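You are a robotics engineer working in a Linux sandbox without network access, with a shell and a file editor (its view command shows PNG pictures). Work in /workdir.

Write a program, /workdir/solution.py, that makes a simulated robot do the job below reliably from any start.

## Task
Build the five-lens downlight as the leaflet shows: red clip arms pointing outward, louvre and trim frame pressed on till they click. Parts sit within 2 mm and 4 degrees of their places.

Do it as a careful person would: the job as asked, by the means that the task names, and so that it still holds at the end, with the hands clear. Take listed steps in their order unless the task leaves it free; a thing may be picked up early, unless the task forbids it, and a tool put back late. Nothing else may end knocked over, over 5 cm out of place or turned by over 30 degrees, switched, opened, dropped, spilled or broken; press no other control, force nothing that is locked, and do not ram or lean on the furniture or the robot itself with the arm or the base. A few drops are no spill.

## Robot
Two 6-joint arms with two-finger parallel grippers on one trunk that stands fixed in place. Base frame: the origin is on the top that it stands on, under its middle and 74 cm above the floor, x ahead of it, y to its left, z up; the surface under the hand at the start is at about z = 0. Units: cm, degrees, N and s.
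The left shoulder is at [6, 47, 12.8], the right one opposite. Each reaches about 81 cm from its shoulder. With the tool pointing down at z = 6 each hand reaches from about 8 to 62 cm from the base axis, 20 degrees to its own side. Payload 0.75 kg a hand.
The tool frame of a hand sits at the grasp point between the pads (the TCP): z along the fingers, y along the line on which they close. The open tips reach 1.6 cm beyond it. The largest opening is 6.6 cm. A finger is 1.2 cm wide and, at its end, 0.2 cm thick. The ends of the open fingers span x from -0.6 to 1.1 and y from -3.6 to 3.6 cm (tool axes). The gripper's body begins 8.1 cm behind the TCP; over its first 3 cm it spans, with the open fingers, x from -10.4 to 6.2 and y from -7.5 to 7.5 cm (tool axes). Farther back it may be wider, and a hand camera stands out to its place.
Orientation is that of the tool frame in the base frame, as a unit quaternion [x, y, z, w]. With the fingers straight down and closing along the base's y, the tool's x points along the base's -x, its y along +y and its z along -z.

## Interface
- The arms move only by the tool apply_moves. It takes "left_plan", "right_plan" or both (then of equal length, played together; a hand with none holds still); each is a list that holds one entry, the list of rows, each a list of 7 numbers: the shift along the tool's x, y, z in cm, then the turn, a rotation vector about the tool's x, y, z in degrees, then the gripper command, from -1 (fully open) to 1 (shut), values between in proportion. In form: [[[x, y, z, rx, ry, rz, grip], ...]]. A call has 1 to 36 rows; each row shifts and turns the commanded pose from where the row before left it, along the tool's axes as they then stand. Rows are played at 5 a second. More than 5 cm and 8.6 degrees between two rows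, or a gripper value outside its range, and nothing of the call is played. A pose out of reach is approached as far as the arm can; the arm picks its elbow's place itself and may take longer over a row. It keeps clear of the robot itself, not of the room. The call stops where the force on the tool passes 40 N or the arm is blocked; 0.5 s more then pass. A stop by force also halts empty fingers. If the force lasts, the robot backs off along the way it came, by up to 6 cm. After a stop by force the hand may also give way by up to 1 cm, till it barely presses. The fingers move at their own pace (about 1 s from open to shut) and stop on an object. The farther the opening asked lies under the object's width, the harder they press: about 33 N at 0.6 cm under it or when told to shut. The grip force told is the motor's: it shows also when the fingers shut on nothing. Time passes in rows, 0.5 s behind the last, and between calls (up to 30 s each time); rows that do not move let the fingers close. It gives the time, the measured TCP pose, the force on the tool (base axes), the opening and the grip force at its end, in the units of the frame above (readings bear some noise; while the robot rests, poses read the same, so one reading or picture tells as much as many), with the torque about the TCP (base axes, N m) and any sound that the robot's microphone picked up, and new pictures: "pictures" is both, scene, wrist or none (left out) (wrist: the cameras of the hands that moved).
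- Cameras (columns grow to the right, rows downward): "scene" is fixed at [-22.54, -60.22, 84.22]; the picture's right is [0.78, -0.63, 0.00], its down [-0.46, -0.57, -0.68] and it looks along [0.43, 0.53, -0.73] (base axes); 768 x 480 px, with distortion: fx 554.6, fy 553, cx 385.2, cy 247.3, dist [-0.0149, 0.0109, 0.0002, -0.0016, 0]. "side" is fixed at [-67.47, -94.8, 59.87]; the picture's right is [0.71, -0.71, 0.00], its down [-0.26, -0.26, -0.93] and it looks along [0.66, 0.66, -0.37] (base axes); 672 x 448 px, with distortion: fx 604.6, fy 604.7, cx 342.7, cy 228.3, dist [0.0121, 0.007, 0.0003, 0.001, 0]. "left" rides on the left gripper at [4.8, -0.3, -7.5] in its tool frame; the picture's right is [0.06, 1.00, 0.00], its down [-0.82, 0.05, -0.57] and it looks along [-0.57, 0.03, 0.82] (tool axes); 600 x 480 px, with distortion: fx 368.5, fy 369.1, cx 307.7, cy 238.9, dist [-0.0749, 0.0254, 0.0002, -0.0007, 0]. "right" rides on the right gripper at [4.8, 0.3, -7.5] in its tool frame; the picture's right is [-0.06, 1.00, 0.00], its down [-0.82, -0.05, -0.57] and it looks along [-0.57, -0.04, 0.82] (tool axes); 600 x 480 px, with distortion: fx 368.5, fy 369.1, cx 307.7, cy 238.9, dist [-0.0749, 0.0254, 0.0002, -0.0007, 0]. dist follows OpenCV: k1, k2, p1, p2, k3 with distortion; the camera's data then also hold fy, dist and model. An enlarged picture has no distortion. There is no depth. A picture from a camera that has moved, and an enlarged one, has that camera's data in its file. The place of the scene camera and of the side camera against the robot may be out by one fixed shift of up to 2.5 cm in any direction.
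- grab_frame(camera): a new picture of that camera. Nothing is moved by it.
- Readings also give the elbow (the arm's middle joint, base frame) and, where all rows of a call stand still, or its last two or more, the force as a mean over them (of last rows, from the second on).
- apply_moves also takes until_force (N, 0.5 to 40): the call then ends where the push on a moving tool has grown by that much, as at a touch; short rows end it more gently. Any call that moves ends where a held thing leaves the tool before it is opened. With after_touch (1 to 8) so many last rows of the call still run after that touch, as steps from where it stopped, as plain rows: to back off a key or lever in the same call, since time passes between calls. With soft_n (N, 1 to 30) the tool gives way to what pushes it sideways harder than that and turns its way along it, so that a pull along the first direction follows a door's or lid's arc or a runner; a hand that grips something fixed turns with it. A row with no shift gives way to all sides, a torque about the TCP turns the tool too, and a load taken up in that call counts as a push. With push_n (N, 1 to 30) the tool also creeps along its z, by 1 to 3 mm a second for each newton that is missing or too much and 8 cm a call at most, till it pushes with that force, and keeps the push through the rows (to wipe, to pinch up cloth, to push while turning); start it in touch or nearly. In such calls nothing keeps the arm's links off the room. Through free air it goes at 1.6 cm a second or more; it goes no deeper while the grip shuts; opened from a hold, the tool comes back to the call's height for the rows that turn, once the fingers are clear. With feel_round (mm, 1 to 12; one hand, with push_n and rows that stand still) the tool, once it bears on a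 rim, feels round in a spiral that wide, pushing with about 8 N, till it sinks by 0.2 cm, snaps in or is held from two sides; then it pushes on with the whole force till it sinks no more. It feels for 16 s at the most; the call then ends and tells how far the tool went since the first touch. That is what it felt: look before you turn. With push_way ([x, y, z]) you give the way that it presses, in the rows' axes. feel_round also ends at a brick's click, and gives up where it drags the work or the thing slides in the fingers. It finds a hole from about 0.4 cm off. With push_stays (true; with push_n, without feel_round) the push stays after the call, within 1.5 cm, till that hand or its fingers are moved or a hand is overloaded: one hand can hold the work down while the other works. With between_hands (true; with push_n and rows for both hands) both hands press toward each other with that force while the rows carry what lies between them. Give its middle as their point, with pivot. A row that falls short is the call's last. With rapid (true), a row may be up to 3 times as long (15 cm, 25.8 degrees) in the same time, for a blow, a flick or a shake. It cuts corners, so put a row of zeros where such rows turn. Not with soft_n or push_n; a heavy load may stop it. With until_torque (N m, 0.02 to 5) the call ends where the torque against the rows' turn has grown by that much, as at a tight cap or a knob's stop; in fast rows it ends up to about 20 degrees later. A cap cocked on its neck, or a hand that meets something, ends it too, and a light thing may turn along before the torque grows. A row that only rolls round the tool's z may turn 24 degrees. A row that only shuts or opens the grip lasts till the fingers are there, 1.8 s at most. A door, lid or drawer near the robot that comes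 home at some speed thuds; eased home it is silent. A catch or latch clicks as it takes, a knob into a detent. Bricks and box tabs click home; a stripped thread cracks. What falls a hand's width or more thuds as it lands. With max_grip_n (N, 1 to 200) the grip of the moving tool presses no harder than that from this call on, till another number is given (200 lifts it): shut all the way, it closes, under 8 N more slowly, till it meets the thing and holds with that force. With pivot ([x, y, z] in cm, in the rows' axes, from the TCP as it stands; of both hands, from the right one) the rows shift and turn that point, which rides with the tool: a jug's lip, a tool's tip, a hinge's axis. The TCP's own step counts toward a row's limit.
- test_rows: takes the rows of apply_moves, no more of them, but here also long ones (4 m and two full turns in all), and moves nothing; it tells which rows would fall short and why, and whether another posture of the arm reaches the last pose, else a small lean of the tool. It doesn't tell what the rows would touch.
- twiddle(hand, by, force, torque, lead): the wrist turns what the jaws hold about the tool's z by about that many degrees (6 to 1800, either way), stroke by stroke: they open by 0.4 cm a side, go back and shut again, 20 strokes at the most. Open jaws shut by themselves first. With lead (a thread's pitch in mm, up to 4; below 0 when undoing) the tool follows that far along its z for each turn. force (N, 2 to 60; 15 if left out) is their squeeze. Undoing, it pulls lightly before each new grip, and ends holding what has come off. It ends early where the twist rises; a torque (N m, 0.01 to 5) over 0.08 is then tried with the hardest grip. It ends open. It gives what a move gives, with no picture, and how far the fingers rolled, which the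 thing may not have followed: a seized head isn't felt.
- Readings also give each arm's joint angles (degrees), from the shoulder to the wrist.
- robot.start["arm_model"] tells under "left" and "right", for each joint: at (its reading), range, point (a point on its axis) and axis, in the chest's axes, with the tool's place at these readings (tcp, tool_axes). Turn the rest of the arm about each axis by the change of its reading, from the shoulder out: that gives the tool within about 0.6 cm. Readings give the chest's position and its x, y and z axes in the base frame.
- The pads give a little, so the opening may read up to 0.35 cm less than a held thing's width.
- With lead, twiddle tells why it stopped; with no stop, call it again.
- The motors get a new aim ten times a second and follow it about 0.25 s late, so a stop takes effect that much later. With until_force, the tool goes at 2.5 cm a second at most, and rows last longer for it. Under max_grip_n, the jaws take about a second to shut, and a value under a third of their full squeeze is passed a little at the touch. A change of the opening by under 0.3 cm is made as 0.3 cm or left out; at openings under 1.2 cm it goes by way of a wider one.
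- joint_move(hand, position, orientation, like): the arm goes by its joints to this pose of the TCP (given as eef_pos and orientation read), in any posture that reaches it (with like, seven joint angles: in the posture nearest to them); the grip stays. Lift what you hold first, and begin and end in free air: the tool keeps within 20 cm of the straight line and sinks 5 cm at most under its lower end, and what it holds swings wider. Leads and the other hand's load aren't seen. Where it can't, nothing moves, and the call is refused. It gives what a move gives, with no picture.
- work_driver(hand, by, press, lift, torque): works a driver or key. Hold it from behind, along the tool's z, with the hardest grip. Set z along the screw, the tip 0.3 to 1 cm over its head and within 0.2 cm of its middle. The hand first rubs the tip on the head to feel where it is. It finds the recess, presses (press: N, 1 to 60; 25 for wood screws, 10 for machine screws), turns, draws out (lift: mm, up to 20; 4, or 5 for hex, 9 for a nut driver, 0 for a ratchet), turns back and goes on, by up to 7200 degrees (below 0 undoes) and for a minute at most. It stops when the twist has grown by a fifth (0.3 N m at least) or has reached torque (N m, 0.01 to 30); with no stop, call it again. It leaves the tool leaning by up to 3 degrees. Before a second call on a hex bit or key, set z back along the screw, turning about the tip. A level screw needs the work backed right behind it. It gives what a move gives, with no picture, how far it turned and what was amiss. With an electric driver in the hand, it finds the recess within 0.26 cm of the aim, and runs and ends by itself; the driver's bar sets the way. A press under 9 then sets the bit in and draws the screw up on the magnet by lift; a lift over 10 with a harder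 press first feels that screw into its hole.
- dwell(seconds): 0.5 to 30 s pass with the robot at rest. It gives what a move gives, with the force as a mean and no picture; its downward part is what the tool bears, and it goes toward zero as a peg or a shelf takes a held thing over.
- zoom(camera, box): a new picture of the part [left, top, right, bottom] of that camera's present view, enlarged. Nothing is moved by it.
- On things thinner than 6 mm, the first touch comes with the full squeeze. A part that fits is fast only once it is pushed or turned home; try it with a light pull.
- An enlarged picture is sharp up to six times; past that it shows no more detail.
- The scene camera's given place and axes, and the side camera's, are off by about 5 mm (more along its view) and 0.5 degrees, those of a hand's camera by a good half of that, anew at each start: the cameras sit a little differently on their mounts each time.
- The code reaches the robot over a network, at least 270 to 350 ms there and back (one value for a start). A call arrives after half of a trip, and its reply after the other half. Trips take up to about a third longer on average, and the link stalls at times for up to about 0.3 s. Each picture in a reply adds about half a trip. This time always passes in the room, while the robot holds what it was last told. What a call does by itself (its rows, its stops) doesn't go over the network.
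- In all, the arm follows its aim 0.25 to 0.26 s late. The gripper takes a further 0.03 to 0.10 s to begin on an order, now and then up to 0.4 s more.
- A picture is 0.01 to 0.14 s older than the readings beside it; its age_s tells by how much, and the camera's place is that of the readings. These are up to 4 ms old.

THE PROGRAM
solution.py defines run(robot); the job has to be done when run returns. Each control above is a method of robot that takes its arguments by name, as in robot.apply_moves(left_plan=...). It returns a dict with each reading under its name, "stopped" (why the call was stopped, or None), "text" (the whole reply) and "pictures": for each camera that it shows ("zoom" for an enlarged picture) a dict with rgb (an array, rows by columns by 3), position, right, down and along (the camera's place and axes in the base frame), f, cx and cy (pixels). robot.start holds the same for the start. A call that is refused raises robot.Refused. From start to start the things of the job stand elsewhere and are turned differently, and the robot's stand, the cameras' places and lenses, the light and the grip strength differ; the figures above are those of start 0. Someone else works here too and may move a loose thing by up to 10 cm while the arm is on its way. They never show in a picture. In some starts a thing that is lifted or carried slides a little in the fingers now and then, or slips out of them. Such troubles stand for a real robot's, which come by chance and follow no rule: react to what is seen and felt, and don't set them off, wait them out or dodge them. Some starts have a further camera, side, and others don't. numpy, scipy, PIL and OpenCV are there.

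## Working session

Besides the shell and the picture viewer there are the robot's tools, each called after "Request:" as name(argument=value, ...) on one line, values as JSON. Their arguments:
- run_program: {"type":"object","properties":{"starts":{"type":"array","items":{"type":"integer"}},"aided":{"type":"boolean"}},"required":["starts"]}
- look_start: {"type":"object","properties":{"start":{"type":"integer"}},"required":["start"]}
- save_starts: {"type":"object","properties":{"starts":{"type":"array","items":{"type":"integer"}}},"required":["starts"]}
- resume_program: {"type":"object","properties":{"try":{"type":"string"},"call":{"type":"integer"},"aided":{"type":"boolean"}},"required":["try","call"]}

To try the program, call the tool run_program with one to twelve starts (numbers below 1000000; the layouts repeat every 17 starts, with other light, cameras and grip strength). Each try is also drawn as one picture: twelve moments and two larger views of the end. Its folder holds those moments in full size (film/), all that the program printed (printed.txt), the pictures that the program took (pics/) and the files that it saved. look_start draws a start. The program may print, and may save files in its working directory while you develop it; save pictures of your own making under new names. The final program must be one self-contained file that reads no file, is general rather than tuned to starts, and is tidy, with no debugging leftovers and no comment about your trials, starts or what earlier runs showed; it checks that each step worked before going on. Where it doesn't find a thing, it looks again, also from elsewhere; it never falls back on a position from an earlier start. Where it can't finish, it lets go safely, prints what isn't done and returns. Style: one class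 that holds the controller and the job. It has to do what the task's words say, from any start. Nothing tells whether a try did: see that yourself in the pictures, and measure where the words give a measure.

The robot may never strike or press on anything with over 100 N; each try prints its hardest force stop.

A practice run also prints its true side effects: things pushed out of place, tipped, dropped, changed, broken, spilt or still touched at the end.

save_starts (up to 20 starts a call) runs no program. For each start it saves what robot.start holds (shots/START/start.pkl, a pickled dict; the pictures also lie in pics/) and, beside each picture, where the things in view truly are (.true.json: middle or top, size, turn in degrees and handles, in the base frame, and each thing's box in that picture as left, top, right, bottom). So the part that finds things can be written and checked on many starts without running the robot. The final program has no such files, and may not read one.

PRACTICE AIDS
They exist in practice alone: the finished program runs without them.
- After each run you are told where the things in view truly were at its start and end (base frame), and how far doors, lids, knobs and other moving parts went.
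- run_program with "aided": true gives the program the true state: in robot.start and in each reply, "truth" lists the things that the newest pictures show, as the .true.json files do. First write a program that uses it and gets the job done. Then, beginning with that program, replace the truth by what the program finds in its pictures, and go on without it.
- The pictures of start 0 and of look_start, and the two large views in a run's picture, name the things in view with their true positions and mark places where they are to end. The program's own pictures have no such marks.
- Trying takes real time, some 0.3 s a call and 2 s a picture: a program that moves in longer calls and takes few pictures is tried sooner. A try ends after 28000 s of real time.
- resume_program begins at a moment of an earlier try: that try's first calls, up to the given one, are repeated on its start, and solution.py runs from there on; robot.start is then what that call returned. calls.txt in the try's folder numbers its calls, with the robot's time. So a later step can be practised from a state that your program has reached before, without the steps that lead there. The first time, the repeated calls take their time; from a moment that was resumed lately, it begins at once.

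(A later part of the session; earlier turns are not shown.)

```bash
cd /workdir && ls dev dev/src runs | head -100 && wc -l dev/src/* && cat dev/src/a_head.py dev/src/b_shapes.py
```

```text
dev:
an1.py
an2.py
an3.py
an4.py
an5.py
an6.py
base0.py
dims.py
dims2.py
dims3.py
dims4.py
dims5.py
dims6.py
lib.py
mk.sh
mont.py
ortho.py
plot.py
src
sub.py
t_cal.py
t_find.py
t_kin.py
t_leaf.py
t_model.py
t_plan.py
t_small.py
t_spot.py
vis0.py
x_dev.py
x_mast.py
x_survey.py
x_sync.py

dev/src:
a_head.py
b_shapes.py
c_vision.py
d_search.py
e_motion.py
f_sight.py
g_plan.py
h_job.py

runs:
002_start0
003_start0
004_start0
005_start0
006_start9
007_start9
008_start17
009_start17
010_start17
011_start17
012_start0
012_start2
013_start2
014_start2
015_start24
015_start25
015_start30
015_start31
016_start24
016_start30
016_start31
017_start24
018_start11
019_start11
020_start11
021_start11
022_start11
023_start11
  170 dev/src/a_head.py
  220 dev/src/b_shapes.py
  177 dev/src/c_vision.py
  168 dev/src/d_search.py
  264 dev/src/e_motion.py
  249 dev/src/f_sight.py
  110 dev/src/g_plan.py
  324 dev/src/h_job.py
 1682 total
"""Assemble the five-lens downlight with two arms and their hand cameras.

Lengths are in cm, angles in degrees, and poses are 4 x 4 matrices in the base
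frame.  A hand's pose is that of its pinch frame: the origin lies between the
very ends of the fingers, z points up to the wrist and x towards the camera.
A part's frame has x along its length and z up, as it stands in the product.
"""
import re
from dataclasses import dataclass
from functools import lru_cache
from itertools import product
from types import SimpleNamespace

import cv2
import numpy as np
from numpy.linalg import inv, norm
from scipy.spatial import ConvexHull
from scipy.spatial.transform import Rotation

X, Y, Z = 0, 1, 2
HANDS = ("left", "right")


# ---------------------------------------------------------------- rigid motions

def shift(x=0.0, y=0.0, z=0.0):
    pose = np.eye(4)
    pose[:3, 3] = x, y, z
    return pose


def turn(axis, degrees):
    """A turn about X, Y or Z, or a stack of them for an array of angles."""
    angle = np.radians(degrees)
    pose = np.tile(np.eye(4), np.shape(angle) + (1, 1))
    i, j = (axis + 1) % 3, (axis + 2) % 3
    pose[..., i, i] = pose[..., j, j] = np.cos(angle)
    pose[..., j, i] = np.sin(angle)
    pose[..., i, j] = -np.sin(angle)
    return pose


def moved(pose, step):
    """The pose after a shift and a turn about its origin, both in base axes."""
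    result = shift(*(pose[:3, 3] + step[:3]))
    result[:3, :3] = Rotation.from_rotvec(step[3:], degrees=True).as_matrix() @ pose[:3, :3]
    return result


def between(start, end):
    """The step for which moved(start, step) is end."""
    rotation = Rotation.from_matrix(end[:3, :3] @ start[:3, :3].T)
    return np.r_[end[:3, 3] - start[:3, 3], rotation.as_rotvec(degrees=True)]


def seen_from(frame, pose):
    """The step from frame to pose, in the frame's own axes."""
    return between(np.eye(4), inv(frame) @ pose)


def carry(pose, points):
    """Points of a frame (or of a stack of frames) in the outer frame."""
    return points @ np.swapaxes(pose[..., :3, :3], -1, -2) + pose[..., None, :3, 3]


def tilt_of(pose):
    return np.degrees(np.arccos(np.clip(pose[..., 2, 2], -1, 1)))


def heading_of(pose):
    return np.degrees(np.arctan2(pose[1, 0], pose[0, 0]))


def standing(x, y, heading, z=0.0):
    return shift(x, y, z) @ turn(Z, heading)


# ------------------------------------------------------------------------- arms

SHOULDER = {"left": (6.0, 47.0, 12.8), "right": (6.0, -47.0, 12.8)}
ELBOW = (6.0, 0.0, 30.0)
FOREARM = 30.0
TOOL_TO_PINCH = shift(0.365, 0, 1.65) @ turn(X, 180)
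WRIST_TO_PINCH = shift(19.97) @ turn(Y, 90) @ TOOL_TO_PINCH
# Turned further inwards than this, the waist brings the arm against its own foot.
JOINT_LOW = {"left": [-75, -60, -68, -150, 12, -171], "right": [-48, -60, -68, -150, 12, -171]}
JOINT_HIGH = {"left": [48, 68, 84, 150, 123, 171], "right": [75, 68, 84, 150, 123, 171]}
DEAD_BAND = np.array([0.33, 0.7, 0.5, 0.1, 0.1, 0.3])  # lost to friction, each way
STIFFNESS = np.array([43.0, 265.0, 227.0, 10.0, 37.0, 10.0])  # N m per radian
FULL_GAP = 6.6

# Balls (x, y, z, radius) that cover the links, each in its link's frame.
UPPER_ARM_BALLS = np.array([[0, 0, z, 4.5] for z in (10, 16, 22)]
                           + [[x, y, 30, 3.2] for x in (0.5, 6) for y in (-2.5, 2.5)])
FOREARM_BALLS = np.array([[x, 0, 0, 4.0] for x in (5, 10, 15, 20, 25, 30)])
GRIPPER_BALLS = np.array(
    [[-0.4, y, 12.0, 2.7] for y in (-5, -2, 2, 5)]
    + [[x, y, 12.2, 2.7] for x in (-4.5, -8.2) for y in (-1.5, 1.5)]
    + [[4.0, 0, 11.0, 2.2], [-0.4, 0, 16.5, 3.5], [-5.0, 0, 16.0, 3.0]])


def link_poses(hand, joints):
    """Poses of upper arm, forearm and hand for one posture or a stack of them."""
    q = np.moveaxis(joints, -1, 0)
    upper = shift(*SHOULDER[hand]) @ turn(Z, q[0]) @ turn(Y, q[1])
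    fore = upper @ shift(*ELBOW) @ turn(Y, q[2])
    wrist = fore @ shift(FOREARM) @ turn(X, q[3]) @ turn(Y, q[4]) @ turn(X, q[5])
    return upper, fore, wrist @ WRIST_TO_PINCH


def hand_pose(hand, joints):
    return link_poses(hand, joints)[2]


def posture(hand, pose):
    """Elbow-up joint angles for hand poses; NaN where they are out of reach."""
    wrist = pose @ inv(WRIST_TO_PINCH)
    x, y, z = np.moveaxis(wrist[..., :3, 3] - SHOULDER[hand], -1, 0)
    out, upper = np.hypot(x, y), norm(ELBOW)
    span = np.hypot(out, z)
    cosine = (upper ** 2 + span ** 2 - FOREARM ** 2) / (2 * upper * span)
    rise = np.arctan2(z, out) + np.arccos(np.where(cosine < 1, cosine, np.nan))
    waist = np.degrees(np.arctan2(y, x))
    shoulder = np.degrees(np.arctan2(ELBOW[2], ELBOW[0]) - rise)
    dip = -np.degrees(np.arctan2(z - upper * np.sin(rise), out - upper * np.cos(rise)))
    m = turn(Y, -dip) @ turn(Z, -waist) @ wrist
    angles = [np.arctan2(m[..., 1, 0], -m[..., 2, 0]), np.arccos(np.clip(m[..., 0, 0], -1, 1)),
              np.arctan2(m[..., 0, 1], m[..., 0, 2])]
    return np.stack([waist, shoulder, dip - shoulder, *np.degrees(angles)], -1)


def joint_room(hand, joints):
    """Degrees left to the nearest joint limit; negative beyond it or out of reach."""
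    room = np.minimum(joints - JOINT_LOW[hand], JOINT_HIGH[hand] - joints).min(-1)
    return np.nan_to_num(room, nan=-1.0)


def jacobian(hand, joints):
    """The hand's step for one degree of each joint."""
    poses = hand_pose(hand, joints + np.vstack([np.zeros(6), np.eye(6) * 1e-3]))
    return np.array([between(poses[0], pose) for pose in poses[1:]]).T * 1e3


def placed_balls(pose, balls):
    centres = carry(pose, balls[:, :3])
    return np.concatenate([centres, np.broadcast_to(balls[:, 3:], centres[..., :1].shape)], -1)


def arm_balls(hand, joints, extra=None):
    """Balls that cover an arm, and extra ones that ride in its hand."""
    riding = GRIPPER_BALLS if extra is None else np.vstack([GRIPPER_BALLS, extra])
    links = zip(link_poses(hand, joints), (UPPER_ARM_BALLS, FOREARM_BALLS, riding))
    return np.concatenate([placed_balls(pose, balls) for pose, balls in links], -2)


def finger_corners(gap, side, low, high):
    """Corners of a stretch of a finger, which widens towards the wrist."""
    return np.array([[x, side * (gap / 2 + y), z] for z in (low, high)
                     for x in (-0.505 - 0.164 * z, 0.505 + 0.229 * z)
                     for y in (0, 0.15 + 0.327 * z)])


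def finger_balls(gap):
    """Small balls that line both fingers."""
    balls = []
    for side, z in product((1, -1), (0.1, 0.5, 1.0, 1.7, 2.6, 4.0, 6.0, 8.0)):
        radius = min(0.08 + 0.165 * z, 1.0)
        for x in np.linspace(radius - 0.505 - 0.164 * z, 0.505 + 0.229 * z - radius, 3):
            balls.append([x, side * (gap / 2 + radius), z, radius])
    return np.array(balls)


# ----------------------------------------------------------------------- shapes

WHITE, BLACK, BEIGE, YELLOW, RED, STEEL, SHADE, GREY, GREEN, DARK = range(10)
PALETTE = np.array([[235, 232, 225], [84, 82, 82], [225, 205, 155], [240, 180, 40], [225, 65, 45],
                    [92, 88, 80], [95, 95, 85], [140, 138, 140], [74, 110, 87], [30, 30, 30]], float)
PITCH = 2.7
STATIONS = PITCH * np.arange(-2, 3)
SIDES = (1, -1)


def box(x0, x1, y0, y1, z0, z1):
    return np.array(list(product((x0, x1), (y0, y1), (z0, z1))), float)


def cone(bottom_radius, top_radius, z0, z1, x=0.0, facets=20):
    angle = np.arange(facets) * 2 * np.pi / facets
    circle = np.c_[np.cos(angle), np.sin(angle), 0 * angle] * 2 / (1 + np.cos(np.pi / facets))
    return np.vstack([circle * bottom_radius + [x, 0, z0], circle * top_radius + [x, 0, z1]])


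def walls(outer, inner, z0, z1):
    """Four boxes that frame an opening; outer and inner are half length and half width."""
    (x, y), (a, b) = outer, inner
    return ([box(-x, x, s * b, s * y, z0, z1) for s in SIDES]
            + [box(s * a, s * x, -b, b, z0, z1) for s in SIDES])


def painted(colour, solids):
    return [(corners, colour) for corners in solids]


def body_solids():
    solids = [box(-7.2, 7.2, -1.7, 1.7, 0, 1.77)]
    for end in SIDES:
        solids.append(box(end * 7.02, end * 7.2, -1.7, 1.7, 1.77, 2.8))
        solids += [box(end * 1.3, end * 7.02, s * 1.52, s * 1.7, 1.77, 2.8) for s in SIDES]
        solids += [wall + [end * 7.65, 0, 0] for wall in walls((0.45, 1.03), (0.16, 0.74), 0, 2.06)]
    return painted(WHITE, solids)


def board_solids():
    diodes = [cone(0.28, 0.28, 0.16, 0.29, x, 10) for x in STATIONS]
    return painted(WHITE, [box(-6.8, 6.8, -1.3, 1.3, 0, 0.16)]) + painted(YELLOW, diodes)


def carrier_solids():
    holes = [cone(0.975, 0.975, 1.29, 1.303, x) for x in STATIONS]
    return painted(BEIGE, [box(-6.85, 6.85, -1.35, 1.35, 0, 1.3)]) + painted(SHADE, holes)


def lens_solids():
    rim = np.vstack([cone(1.2, 1.2, 1.0, 1.5), cone(1.1, 1.1, 1.5, 1.6)])
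    return painted(WHITE, [rim, cone(0.47, 0.95, 0, 1.0)])


def clip_solids():
    arm = shift(z=0.38) @ turn(Y, -5)
    sleeve = np.vstack([box(1.91, 3.51, -0.85, 0.85, -0.09, 0.09),
                        box(1.99, 3.43, -0.77, 0.77, -0.18, 0.18)])
    wires = [carry(arm, box(0.2, 1.91, s * 0.57, s * 0.72, -0.075, 0.075)) for s in SIDES]
    coil = carry(turn(X, 90), cone(0.48, 0.48, -0.8, 0.8, facets=14))
    blade = box(-0.38, -0.18, -0.7, 0.7, -1.82, -0.38)
    return painted(RED, [carry(arm, sleeve)]) + painted(STEEL, [coil, blade] + wires)


def louvre_solids():
    def ribs(opening, z):
        """The sides and cross pieces between the five funnels, cut at a height."""
        ends = np.r_[-7.2, (STATIONS[:, None] + [-opening, opening]).ravel(), 7.2].reshape(-1, 2)
        return ([box(-7.2, 7.2, s * opening, s * 1.7, z, z) for s in SIDES]
                + [box(*span, -opening, opening, z, z) for span in ends])

    funnels = [np.vstack(cuts) for cuts in zip(ribs(0.895, 1.2), ribs(1.245, 2.6))]
    return painted(BLACK, walls((7.2, 1.7), (6.9, 1.4), 0, 1.2) + funnels)


def trim_solids():
    return painted(WHITE, walls((8.15, 2.7), (6.65, 1.25), 0.92, 1.2)
                   + walls((7.45, 1.95), (7.25, 1.75), 0, 0.92))


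def kit_solids():
    solids = [box(-11, 11, -8.5, 8.5, 0, 0.6), box(-10.3, 10.3, 4.0, 7.65, 0.6, 1.7)]
    solids += [box(s * 1.9, s * 2.8, -6.6, -4.5, 0.6, 1.9) for s in SIDES]
    solids += [box(s * 4.1, s * 4.9, -1.9, 1.9, 0.6, 1.5) for s in SIDES]
    holes = [cone(1.0, 1.0, 1.69, 1.703, x, 14) + [0, 5.83, 0] for x in 4.22 * np.arange(-2, 3)]
    return painted(GREY, solids) + painted(SHADE, holes)


def leaflet_solids():
    return painted(WHITE, [carry(turn(Y, 27.2), box(0, 0.1, -21, 21, 0, 29.7))])


SOLIDS = {"body": body_solids, "board": board_solids, "carrier": carrier_solids,
          "lens": lens_solids, "clip": clip_solids, "louvre": louvre_solids,
          "trim": trim_solids, "kit": kit_solids, "leaflet": leaflet_solids}


def make_shape(solids, spacing=0.2):
    """Faces of convex solids for ray casting, and points along their edges."""
    planes, colours, owners, marks = [], [], [], []
    for number, (corners, colour) in enumerate(solids):
        hull = ConvexHull(corners)
        _, first, face = np.unique(hull.equations.round(5) + 0.0, axis=0,
                                   return_index=True, return_inverse=True)
        planes.append(hull.equations[first])
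        colours += [colour] * len(first)
        owners += [number] * len(first)
        for i, k in product(range(len(hull.simplices)), range(3)):
            j = hull.neighbors[i, k]
            if j > i and face[i] != face[j]:
                a, b = corners[np.delete(hull.simplices[i], k)]
                count = max(1, round(norm(b - a) / spacing))
                sides = np.r_[(b - a) / norm(b - a), hull.equations[i, :3], hull.equations[j, :3]]
                marks += [np.r_[a + (b - a) * (n + 0.5) / count, sides] for n in range(count)]
    marks, owners = np.array(marks), np.array(owners)
    corners = np.vstack([corners for corners, _ in solids])
    return SimpleNamespace(
        solids=solids, planes=np.vstack(planes).astype(np.float32), colours=np.array(colours),
        owners=owners, starts=np.flatnonzero(np.diff(owners, prepend=-1)), corners=corners,
        points=marks[:, :3], tangents=marks[:, 3:6], normals=(marks[:, 6:9], marks[:, 9:]),
        low=corners.min(0), high=corners.max(0))


@lru_cache
def shape_of(kind):
    spacing = {"lens": 0.1, "clip": 0.07, "kit": 0.5, "leaflet": 1.0}.get(kind, 0.2)
    return make_shape(SOLIDS[kind](), spacing)


def cast(shape, pose, origin, rays):
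    """Where rays first meet a shape, in ray lengths, and the faces that they meet."""
    origin = carry(inv(pose), origin[None])[0].astype(np.float32)
    slope = (rays @ pose[:3, :3]).astype(np.float32) @ shape.planes[:, :3].T
    slope[np.abs(slope) < 1e-7] = 1e-7
    reach = -(shape.planes[:, :3] @ origin + shape.planes[:, 3]) / slope
    entries = np.where(slope < 0, reach, -np.inf)
    entry = np.maximum.reduceat(entries, shape.starts, 1)
    leave = np.minimum.reduceat(np.where(slope > 0, reach, np.inf), shape.starts, 1)
    entry[(entry >= leave) | (entry <= 0)] = np.inf
    nearest = entry.argmin(1)
    return entry.min(1), np.where(shape.owners == nearest[:, None], entries, -np.inf).argmax(1)


# The seats of the parts in the body's frame, in the leaflet's order.
SEATS = {"board": [shift(z=1.8)], "carrier": [shift(z=1.98)],
         "lens": [shift(x, 0, 2.32) for x in STATIONS],
         "clip": [turn(Z, angle) @ shift(7.95, 0, 2.6) for angle in (0, 180)],
         "louvre": [shift(z=2.8)], "trim": [shift(z=4.48)]}
ENTRY = {"board": 1.08, "carrier": 0.92, "lens": 1.03, "clip": 1.32, "louvre": 0.95, "trim": 0.92}
SMALL = ("lens", "clip")
PRESSED = {"louvre": 2.75, "trim": 3.0}  # the opening at which the fingertips bear on the rim
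WIDTH = {"body": 3.4, "board": 2.6, "carrier": 2.7, "lens": 2.4, "clip": 1.6, "louvre": 3.4, "trim": 5.4}
# The point of a part that the pads close on (x, z), and how far the fingertips reach past it.
PINCH = {"body": (0, 1.15, 0.5), "board": (0, 0.08, 0.33), "carrier": (0, 0.78, 0.45),
         "lens": (0, 1.31, 0.36), "clip": (0.12, 0, 0.35), "louvre": (0, 1.6, 0.6), "trim": (0, 1.06, 0.6)}
# How the hand may lean along a part for the fingers to stay clear as it is fitted.
LEAN = {"body": (-60, 60), "board": (-15, 15), "carrier": (-15, 15), "lens": (-30, 30),
        "clip": (-5, 25), "louvre": (-10, 10), "trim": (-10, 10)}


def resting(kind, attitude):
    """A part's pose when it lies on level ground in that attitude."""
    return shift(z=-carry(attitude, shape_of(kind).corners)[:, 2].min()) @ attitude


@lru_cache
def bounds_of(kind):
    """Convex hulls, as planes, that together enclose a thing."""
    shape = shape_of(kind)
    groups = [box(*np.c_[shape.low, shape.high].ravel())]
    if kind == "kit":
        groups = [corners for corners, colour in shape.solids if colour == GREY]
    elif kind == "leaflet":
        groups = [np.vstack([shape.corners, box(19, 19.3, -21, 21, 0, 0.1)])]
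    return [np.unique(ConvexHull(corners).equations.round(5), axis=0) for corners in groups]


@lru_cache
def part_balls(kind):
    """A row of balls that covers a part."""
    shape = shape_of(kind)
    _, y, z = (shape.low + shape.high) / 2
    radius = norm((shape.high - shape.low)[1:]) / 2
    ends = shape.low[0] + radius / 2, shape.high[0] - radius / 2
    return np.array([[x, y, z, radius] for x in np.linspace(*ends, 7)])


def symmetries(kind, seated=False):
    """Turns that leave a part as it is; in its seat, those that leave room for the fingers."""
    if kind == "lens":
        return turn(Z, np.array([0, 20, -20, 180, 200, 160]) if seated else np.arange(0, 360, 15))
    return turn(Z, np.array([0] if kind == "clip" else [0, 180]))


@lru_cache
def grasps(kind):
    """Hand poses in a part's frame, and how awkward each is."""
    x, z, depth = PINCH[kind]
    slides = (0,) if kind in SMALL else (0, 2.5, -2.5, 4.5, -4.5, 5.8, -5.8)
    leans = range(-60, 61, 5 if kind == "clip" else 10)
    poses, costs = [], []
    for slide, lean, flip in product(slides, leans, (0, 180) if kind == "clip" else (0,)):
        poses.append(shift(x + slide, 0, z) @ turn(Y, lean) @ turn(Z, flip) @ shift(z=-depth))
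        costs.append(abs(slide) / 2 + abs(lean) / 10 + flip / 90)
    return np.array(poses), np.array(costs)


def suits(kind, grasp, spare=0.0):
    """Whether a part can be fitted with that grasp; spare widens the limits."""
    x, z, depth = PINCH[kind]
    pinched = (grasp @ shift(z=depth))[..., :3, 3] - [x, 0, z]
    lean = np.degrees(np.arctan2(grasp[..., 0, 2], grasp[..., 2, 2]))
    low, high = LEAN[kind]
    return ((np.abs(pinched[..., 0]) < 0.01 + (0.3 if kind in SMALL else 0.6) * spare)
            & (np.abs(pinched[..., 2]) < 0.01 + 0.4 * spare)
            & (np.abs(grasp[..., 2, 1]) < 0.01 + 0.12 * spare)
            & (lean > low - 0.1 - 7 * spare) & (lean < high + 0.1 + 7 * spare))
```

```bash
cd /workdir && cat dev/src/c_vision.py dev/src/d_search.py
```

```text
# ----------------------------------------------------------------------- vision

OPPONENTS = np.array([[1, 1, 1], [-3, 6, -3], [3, 0, -3]], np.float32) / 3


def camera_pose(picture):
    axes = np.array([picture["right"], picture["down"], picture["along"]]).T
    camera = shift(*picture["position"])
    camera[:3, :3] = Rotation.from_matrix(axes).as_matrix()
    return camera


def make_view(picture, camera):
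    """A picture with its camera's pose and a mask of the pixels that may be used."""
    rgb = np.asarray(picture["rgb"], np.float32)
    free = np.zeros(rgb.shape[:2], np.uint8)
    free[3:-3, 3:-3] = 1
    soft = cv2.GaussianBlur(rgb, (0, 0), 2.2) @ OPPONENTS.T
    slopes = np.stack([cv2.Sobel(soft, -1, 1, 0), cv2.Sobel(soft, -1, 0, 1)], 2) / 8
    return SimpleNamespace(
        camera=camera, rgb=cv2.GaussianBlur(rgb, (0, 0), 0.7), free=free, classes=None,
        slopes=slopes / (norm(slopes, axis=(2, 3), keepdims=True) + 4),
        focal=np.array([picture["f"], picture.get("fy", picture["f"])]),
        centre=np.array([picture["cx"], picture["cy"]]), lens=picture.get("dist", np.zeros(5)))


def project(view, points):
    """Pixels of points in the base frame; those behind the camera fall far outside."""
    x, y, z = np.moveaxis((points - view.camera[:3, 3]) @ view.camera[:3, :3], -1, 0)
    z = np.maximum(z, 1e-3)
    x, y = x / z, y / z
    k1, k2, p1, p2 = view.lens[:4]
    r2 = np.minimum(x * x + y * y, 2.0)
    gain = 1 + k1 * r2 + k2 * r2 * r2
    flat = np.stack([x * gain + 2 * p1 * x * y + p2 * (r2 + 2 * x * x),
                     y * gain + 2 * p2 * x * y + p1 * (r2 + 2 * y * y)], -1)
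    return np.clip(flat, -20, 20) * view.focal + view.centre


def pixel_index(view, pixels):
    """Row and column of each pixel, held within the picture."""
    rows, columns = view.free.shape
    return (np.clip(pixels[..., 1] + 0.5, 0, rows - 1).astype(int),
            np.clip(pixels[..., 0] + 0.5, 0, columns - 1).astype(int))


def shows(view, points):
    return view.free[pixel_index(view, project(view, points))] > 0


def masked(view, solids, margin=4):
    """The view without the pixels that convex solids (corners in the base frame) cover."""
    free = view.free.copy()
    for corners in solids:
        points = np.linspace(corners[:, None], corners, 5).reshape(-1, 3)
        points = points[(points - view.camera[:3, 3]) @ view.camera[:3, 2] > 1]
        if len(points):
            hull = cv2.convexHull(project(view, points).round().astype(np.int32))
            cv2.fillConvexPoly(free, hull, 0)
            cv2.polylines(free, [hull], True, 0, 2 * margin)
    return SimpleNamespace(**{**vars(view), "free": free, "classes": None})


def outline(view, shape, pose, others=()):
    """The edge points of a shape that the view should show, with their steps in colour."""
    eye = view.camera[:3, 3]
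    sight = shape.points - carry(inv(pose), eye[None])
    first, second = ((normal * sight).sum(1) < 0 for normal in shape.normals)
    sharp = (shape.normals[0] * shape.normals[1]).sum(1) < 0.6
    index = np.flatnonzero((first != second) | (first & sharp))
    in_picture = shows(view, carry(pose, shape.points[index]))
    index = index[in_picture]
    rays = carry(pose, shape.points[index]) - eye
    across = np.cross(rays, shape.tangents[index] @ pose[:3, :3].T)
    broadside = norm(across, axis=1) > 0.2 * norm(rays, axis=1)
    across *= (norm(rays, axis=1) / (norm(across, axis=1) + 1e-9) / view.focal[0])[:, None]
    pairs = np.vstack([rays + across, rays - across])
    depth = np.full(len(pairs), np.inf)
    colour = np.tile(0.8 * PALETTE[GREEN], (len(pairs), 1))
    for thing, where in [(shape, pose), *others]:
        reach, face = cast(thing, where, eye, pairs)
        nearer = reach < depth
        depth[nearer], face = reach[nearer], face[nearer]
        shadow = 32 * (1 - np.maximum(thing.planes[face, :3] @ where[2, :3], 0))
        colour[nearer] = PALETTE[thing.colours[face]] - shadow[:, None]
    step = np.subtract(*np.split(colour, 2))
    shown = np.abs(np.minimum(*np.split(depth, 2)) - 1) < 0.02
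    keep = shown & broadside & (norm(step, axis=1) > 8)
    index, spots = index[keep], rays[keep] + eye
    pixels = project(view, spots)
    along = project(view, spots + 1e-3 * shape.tangents[index] @ pose[:3, :3].T) - pixels
    normal = along[:, ::-1] * [1, -1] / norm(along, axis=1)[:, None]
    normal *= np.sign(((project(view, spots + across[keep]) - pixels) * normal).sum(1))[:, None]
    contrast = step[keep] @ OPPONENTS.T
    weight = np.clip(norm(contrast, axis=1) / 120, 0.2, 1)
    crosswise = np.abs(shape.tangents[index, X]) < 0.7  # these few alone fix a long part lengthwise
    weight[crosswise] *= np.clip(0.5 * weight[~crosswise].sum() / (weight[crosswise].sum() + 1), 1, 4)
    return SimpleNamespace(points=shape.points[index], normal=normal, share=in_picture.mean(),
                           hue=contrast / norm(contrast, axis=1)[:, None], weight=weight)


def edge_offsets(view, edges, pixels, reach):
    """How far along its normal each expected edge is found, and how strong it is there."""
    span = np.arange(-reach - 1, reach + 1.01, 0.5)
    lines = (pixels[:, None] + edges.normal[:, None] * span[:, None]).astype(np.float32)
    profile = cv2.remap(view.rgb, lines, None, cv2.INTER_LINEAR, borderMode=cv2.BORDER_REPLICATE)
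    slope = profile[:, 2:] - profile[:, :-2]
    size, hue = norm(slope, axis=2), slope @ OPPONENTS.T
    alike = (hue * edges.hue[:, None]).sum(2) > 0.1 * norm(hue, axis=2)
    before, here, after = size[:, :-2], size[:, 1:-1], size[:, 2:]
    peak = (here >= after) & (here > before) & alike[:, 1:-1]
    peak &= view.free[pixel_index(view, lines[:, 2:-2])] > 0
    score = peak * np.sqrt(here) * np.exp(-(span[2:-2] / reach) ** 2)
    best = np.arange(len(score)), score.argmax(1)
    bend = before[best] - 2 * here[best] + after[best] - 1e-6
    offset = span[2:-2][best[1]] + 0.25 * np.clip((before[best] - after[best]) / bend, -1, 1)
    return offset, np.clip((here[best] - 2) / (1 + 0.08 * profile.mean((1, 2))), 0, 1) * peak[best]


def fit(view, shape, pose, others=(), reaches=(7, 5, 4, 3, 2, 2), spread=(2.0, 4.0)):
    """Fit a pose to the picture's edges.  It strays from the given one by about spread
    (cm, degrees) where they say little.  Support is the share of edges that were found."""
    start, prior = pose, np.repeat(spread, 3) ** -2.0
    for reach in reaches:
        edges = outline(view, shape, pose, others)
        if len(edges.points) < 12:
            return SimpleNamespace(pose=start, support=0.0, share=0.0)
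        spots = carry(pose, edges.points)
        pixels = project(view, spots)
        offset, strength = edge_offsets(view, edges, pixels, reach)
        slide = ((project(view, spots + 1e-4 * np.eye(3)[:, None]) - pixels) * edges.normal).sum(2).T
        rates = np.c_[slide, np.radians(np.cross(spots - pose[:3, 3], slide))] * 1e4
        step, home = np.zeros(6), between(pose, start)
        for tolerance in (1.0, 0.6, 0.4, 0.3, 0.3):
            miss = (offset - rates @ step) / (reach * tolerance)
            weight = edges.weight * strength / (1 + miss ** 2) ** 2 / reach
            information = rates.T @ (rates * weight[:, None])
            step = np.linalg.solve(information + np.diag(prior), rates.T @ (weight * offset) + prior * home)
        pose = moved(pose, step)
    found = strength * np.exp(-(offset - rates @ step) ** 2)
    return SimpleNamespace(pose=pose, support=found @ edges.weight / edges.weight.sum(),
                           share=edges.share, covariance=inv(information + np.diag(prior) / 100))


def align(view, shape, pose, reach, others=()):
    """Slide a pose across the picture, by up to reach pixels, to where its edges match best.
    Returns the score and the pose."""
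    edges = outline(view, shape, pose, others)
    if len(edges.points) < 12:
        return -1.0, pose
    steps = np.array(list(product(range(-(reach // 3) * 3, reach + 1, 3), repeat=2)))
    some = np.linspace(0, len(edges.points) - 1, 120).astype(int)
    spots, weight = carry(pose, edges.points[some]), edges.weight[some]
    index = pixel_index(view, project(view, spots) + steps[:, None])
    wanted = edges.normal[some, :, None] * edges.hue[some, None]
    match = np.where(view.free[index] > 0, np.einsum("snij,nij->sn", view.slopes[index], wanted), 0.1)
    score = match @ weight / weight.sum() - 0.03 * (steps ** 2).sum(1) / reach ** 2
    middle = spots.mean(0)
    rates = project(view, middle + 1e-3 * view.camera[:3, :2].T) - project(view, middle)
    slide = view.camera[:3, :2] @ np.linalg.solve(rates.T * 1e3, steps[score.argmax()])
    return score.max(), shift(*slide) @ pose


def variants(view, pose, headings=(0,), depths=(0,), slides=(0,)):
    """The pose turned, moved by shares of its distance from the camera, and slid lengthwise."""
    sight = pose[:3, 3] - view.camera[:3, 3]
    return [shift(*sight * depth) @ pose @ shift(slide) @ turn(Z, heading)
            for heading, depth, slide in product(headings, depths, slides)]


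def locate(view, shape, guesses, reach, others=(), keep=3, **options):
    """The best fit that the most promising guesses lead to."""
    ranked = sorted((align(view, shape, guess, reach, others) for guess in guesses), key=lambda a: -a[0])
    fits = [fit(view, shape, pose, others, **options) for _, pose in ranked[:keep]]
    return max(fits, key=lambda found: found.support + 0.1 * found.share)


# ---------------------------------------------------------- searching the table

CELL = 0.3
UNSEEN = 0.55
TABLE_X, TABLE_Y = np.meshgrid(np.arange(-24, 68, CELL), np.arange(-66, 62, CELL), indexing="ij")


def colour_classes(view):
    """How much each pixel looks like each colour, with the green mat as white balance."""
    red, green, blue = np.moveaxis(view.rgb, -1, 0)
    mat = (green > 1.25 * red) & (green > 1.08 * blue) & (green > 40)
    balance = PALETTE[GREEN] / np.median(view.rgb[mat], 0) if mat.mean() > 0.01 else 1.0
    red, green, blue = np.moveaxis(view.rgb * np.float32(balance), -1, 0)
    light = (red + green + blue) / 3
    greenness = (green - np.maximum(red, blue)) / (light + 10)
    warmth = ((red + green) / 2 - blue) / (light + 10)
    redness = (red - green) / (light + 10)

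    def ramp(value, start, end):
        return np.clip((value - start) / (end - start), 0, 1)

    classes = np.zeros((len(PALETTE),) + light.shape, np.float32)
    classes[GREEN] = ramp(greenness, 0.06, 0.13) * ramp(light, 15, 30)
    plain = 1 - classes[GREEN]
    classes[WHITE] = plain * ramp(light, 125, 185) * ramp(warmth, 0.26, 0.16)
    classes[BLACK] = plain * ramp(light, 90, 55)
    classes[BEIGE] = ramp(warmth, 0.08, 0.16) * ramp(light, 95, 135) * ramp(redness, 0.4, 0.25)
    classes[YELLOW] = ramp(warmth, 0.14, 0.4) * ramp(light, 100, 140) * ramp(redness, 0.6, 0.4)
    classes[RED] = ramp(redness, 0.25, 0.55) * ramp((green - blue) / (light + 10), 0.5, 0.35)
    classes[GREY] = plain * ramp(light, 50, 75) * ramp(light, 200, 170) * ramp(np.abs(warmth), 0.18, 0.1)
    return classes


def classes_of(view):
    if view.classes is None:
        view.classes, view.maps = colour_classes(view), {}
        view.classes[:, view.free == 0] = UNSEEN
    return view.classes


def table_map(view, height):
    """The view's colour classes laid out on the table's grid, for things of that height.
    Cells that the view does not show hold a middling value."""
    classes, level = classes_of(view), round(height / 0.6)
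    if level not in view.maps:
        grid = np.stack([TABLE_X, TABLE_Y, np.full(TABLE_X.shape, level * 0.6)], -1)
        rows, columns = pixel_index(view, project(view, grid))
        view.maps[level] = np.ascontiguousarray(classes[:, rows, columns])
    return view.maps[level]


def template(shape):
    """Points on a shape's top by colour, and a ring of points on the ground round it."""
    size = (shape.high - shape.low)[:2]
    spacing = np.sqrt(size.prod() / 500)
    axes = [np.arange(low + spacing / 2, high, spacing) for low, high in zip(shape.low[:2], shape.high)]
    eye = np.array([0, 0, 500.0])
    rays = np.stack(np.meshgrid(*axes, [0.0]), -1).reshape(-1, 3) - eye
    reach, face = cast(shape, np.eye(4), eye, rays)
    hit = np.isfinite(reach)
    spots, colours = eye + rays[hit] * reach[hit, None], shape.colours[face[hit]]
    groups = {colour: spots[colours == colour] for colour in set(colours) - {STEEL, SHADE}}
    groups = {colour: points[np.linspace(0, len(points) - 1, 37).astype(int)]
              for colour, points in groups.items() if len(points) > 8}
    circle = cone(1, 1, 0, 0)[:20, None, :2] * (0.45 + 0.01 * size.max())
    rim = cv2.convexHull(np.float32(shape.corners[:, :2] + circle).reshape(-1, 2))[:, 0]
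    rim = np.vstack([rim, rim[:1]])
    run = np.r_[0, np.cumsum(norm(np.diff(rim, axis=0), axis=1))]
    marks = np.linspace(0, run[-1], 36, endpoint=False)
    ring = np.c_[np.interp(marks, run, rim[:, 0]), np.interp(marks, run, rim[:, 1]), 0 * marks]
    return groups, ring, np.bincount(colours, minlength=len(PALETTE))[list(groups)].argmax()


def spot(view, shape, headings, count, kit=None, height=0.0):
    """The places (score, pose) where a shape's top and the ground round it match the view
    best.  The ground is the green mat, or the grey kitting board at the pose kit."""
    groups, ring, largest = template(shape)
    groups = {colour: points + [0, 0, height] for colour, points in groups.items()}
    main = list(groups)[largest]
    on_kit = 0.0
    if kit is not None:
        local = carry(inv(kit), np.stack([TABLE_X, TABLE_Y, 0 * TABLE_X], -1))
        on_kit = (np.abs(local) < shape_of("kit").high + 3).all(-1)
    levels = [table_map(view, z) for z in (0, height + shape.high[2])]
    ground = np.max([np.maximum(level[GREEN], level[GREY] * on_kit) for level in levels], 0)
    ground = ground.astype(np.float32)
    width = int((shape.high - shape.low)[:2].min() / CELL)
    present = table_map(view, groups[main][:, 2].min())[main]
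    likely = cv2.blur(np.float32((present > 0.4) & (present != np.float32(UNSEEN))), (width, width)) > 0.15
    likely &= cv2.blur(np.float32(ground > UNSEEN + 0.1), (2 * width + 6,) * 2) > 0.2
    stride = 1 + (width > 30) * 2
    likely[np.arange(likely.shape[0]) % stride > 0] = False
    likely[:, np.arange(likely.shape[1]) % stride > 0] = False
    cells = np.flatnonzero(likely)

    def mean_over(points, heading, layers):
        steps = np.round(carry(turn(Z, heading), points)[:, :2] / CELL).astype(int) @ [ground.shape[1], 1]
        return np.mean([layer.take(cells + step, mode="clip") for step, layer in zip(steps, layers)], 0)

    scores = np.zeros((len(headings), len(cells)))
    for row, heading in zip(scores, headings):
        inside = [mean_over(points, heading, [table_map(view, z)[colour] for z in points[:, 2]])
                  for colour, points in groups.items()]
        row[:] = (inside[largest] + np.mean(inside, 0)) / 2 * mean_over(ring, heading, [ground] * len(ring))
    x, y, best, found = TABLE_X.flat[cells], TABLE_Y.flat[cells], scores.max(0), []
    while len(found) < count and best.max(initial=0) > 0.1:
        i = best.argmax()
        found.append((best[i], standing(x[i], y[i], headings[scores[:, i].argmax()], height)))
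        best[np.hypot(x - x[i], y - y[i]) < max(2.0, 0.6 * shape.high[0])] = 0
    return found


def grounded(view, pose, height):
    """The pose slid along the line of sight to a height, and levelled."""
    eye = view.camera[:3, 3]
    x, y, _ = eye + (pose[:3, 3] - eye) * (eye[2] - height) / (eye[2] - pose[2, 3])
    return standing(x, y, heading_of(pose), height)


def colour_match(view, shape, pose):
    """How well the least matching colour on a shape's top shows in the view."""
    matches = []
    for colour, points in template(shape)[0].items():
        spots = carry(pose, points)
        rows, columns = pixel_index(view, project(view, spots[shows(view, spots)]))
        matches.append(classes_of(view)[colour, rows, columns].sum() / (len(rows) + 1))
    return min(matches)


def find_long(view, shape, kit=None, others=(), height=0.0, facing=None):
    """The best fit of a long thing anywhere in the view, or None.  If its ends differ, facing
    lists the directions along which its x axis may roughly lie."""
    fits = []
    for score, pose in spot(view, shape, np.arange(0, 180, 6), 2, kit, height):
        if score > 0.3:
            cut = not shows(view, carry(pose, shape.corners * 1.15)).all()
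            headings = [180 * (way @ pose[:3, X] < 0) for way in facing] if facing else [0]
            guesses = variants(view, pose, headings, (-0.05, 0, 0.05), (-PITCH, 0, PITCH) if cut else (0,))
            fits.append(locate(view, shape, guesses, 9, others))
    fits = [found for found in fits if found.support > 0.6 and found.share > 0.45
            and colour_match(view, shape, found.pose) > 0.25]
    return max(fits, key=lambda found: found.support, default=None)


# Small parts are first spotted by a mark: its shape, and where it is on the part.
MARKS = {"lens": (make_shape([(cone(1.1, 1.1, 1.5, 1.6), WHITE)]), (0, 0, 1.4)),
         "clip": (make_shape([(cone(0.65, 0.65, 0.5, 0.6), RED)]), (2.7, 0, 0.6))}
# How they may lie: the usual way first.
ATTITUDES = {"lens": [np.eye(4), turn(Y, 56)],
             "clip": [turn(Y, 31), turn(Y, 10), turn(X, 90), turn(X, -90)]}


def find_small(view, kind, place, others=()):
    """The best fit of a lens or a clip whose mark is near place, a point on its ground."""
    best = None
    for attitude in ATTITUDES[kind]:
        lying = resting(kind, attitude)
        lying[:2, 3] -= carry(lying, np.array([MARKS[kind][1]]))[0, :2]
        headings = np.arange(0, 360, 20 if tilt_of(attitude) else 360)
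        found = locate(view, shape_of(kind), shift(*place) @ turn(Z, headings) @ lying, 9, others,
                       reaches=(5, 4, 3, 2, 2), spread=(0.7, 3))
        if best is None or found.support > best.support + 0.06:
            best = found
        if best.support > 0.85:
            break
    return best
```

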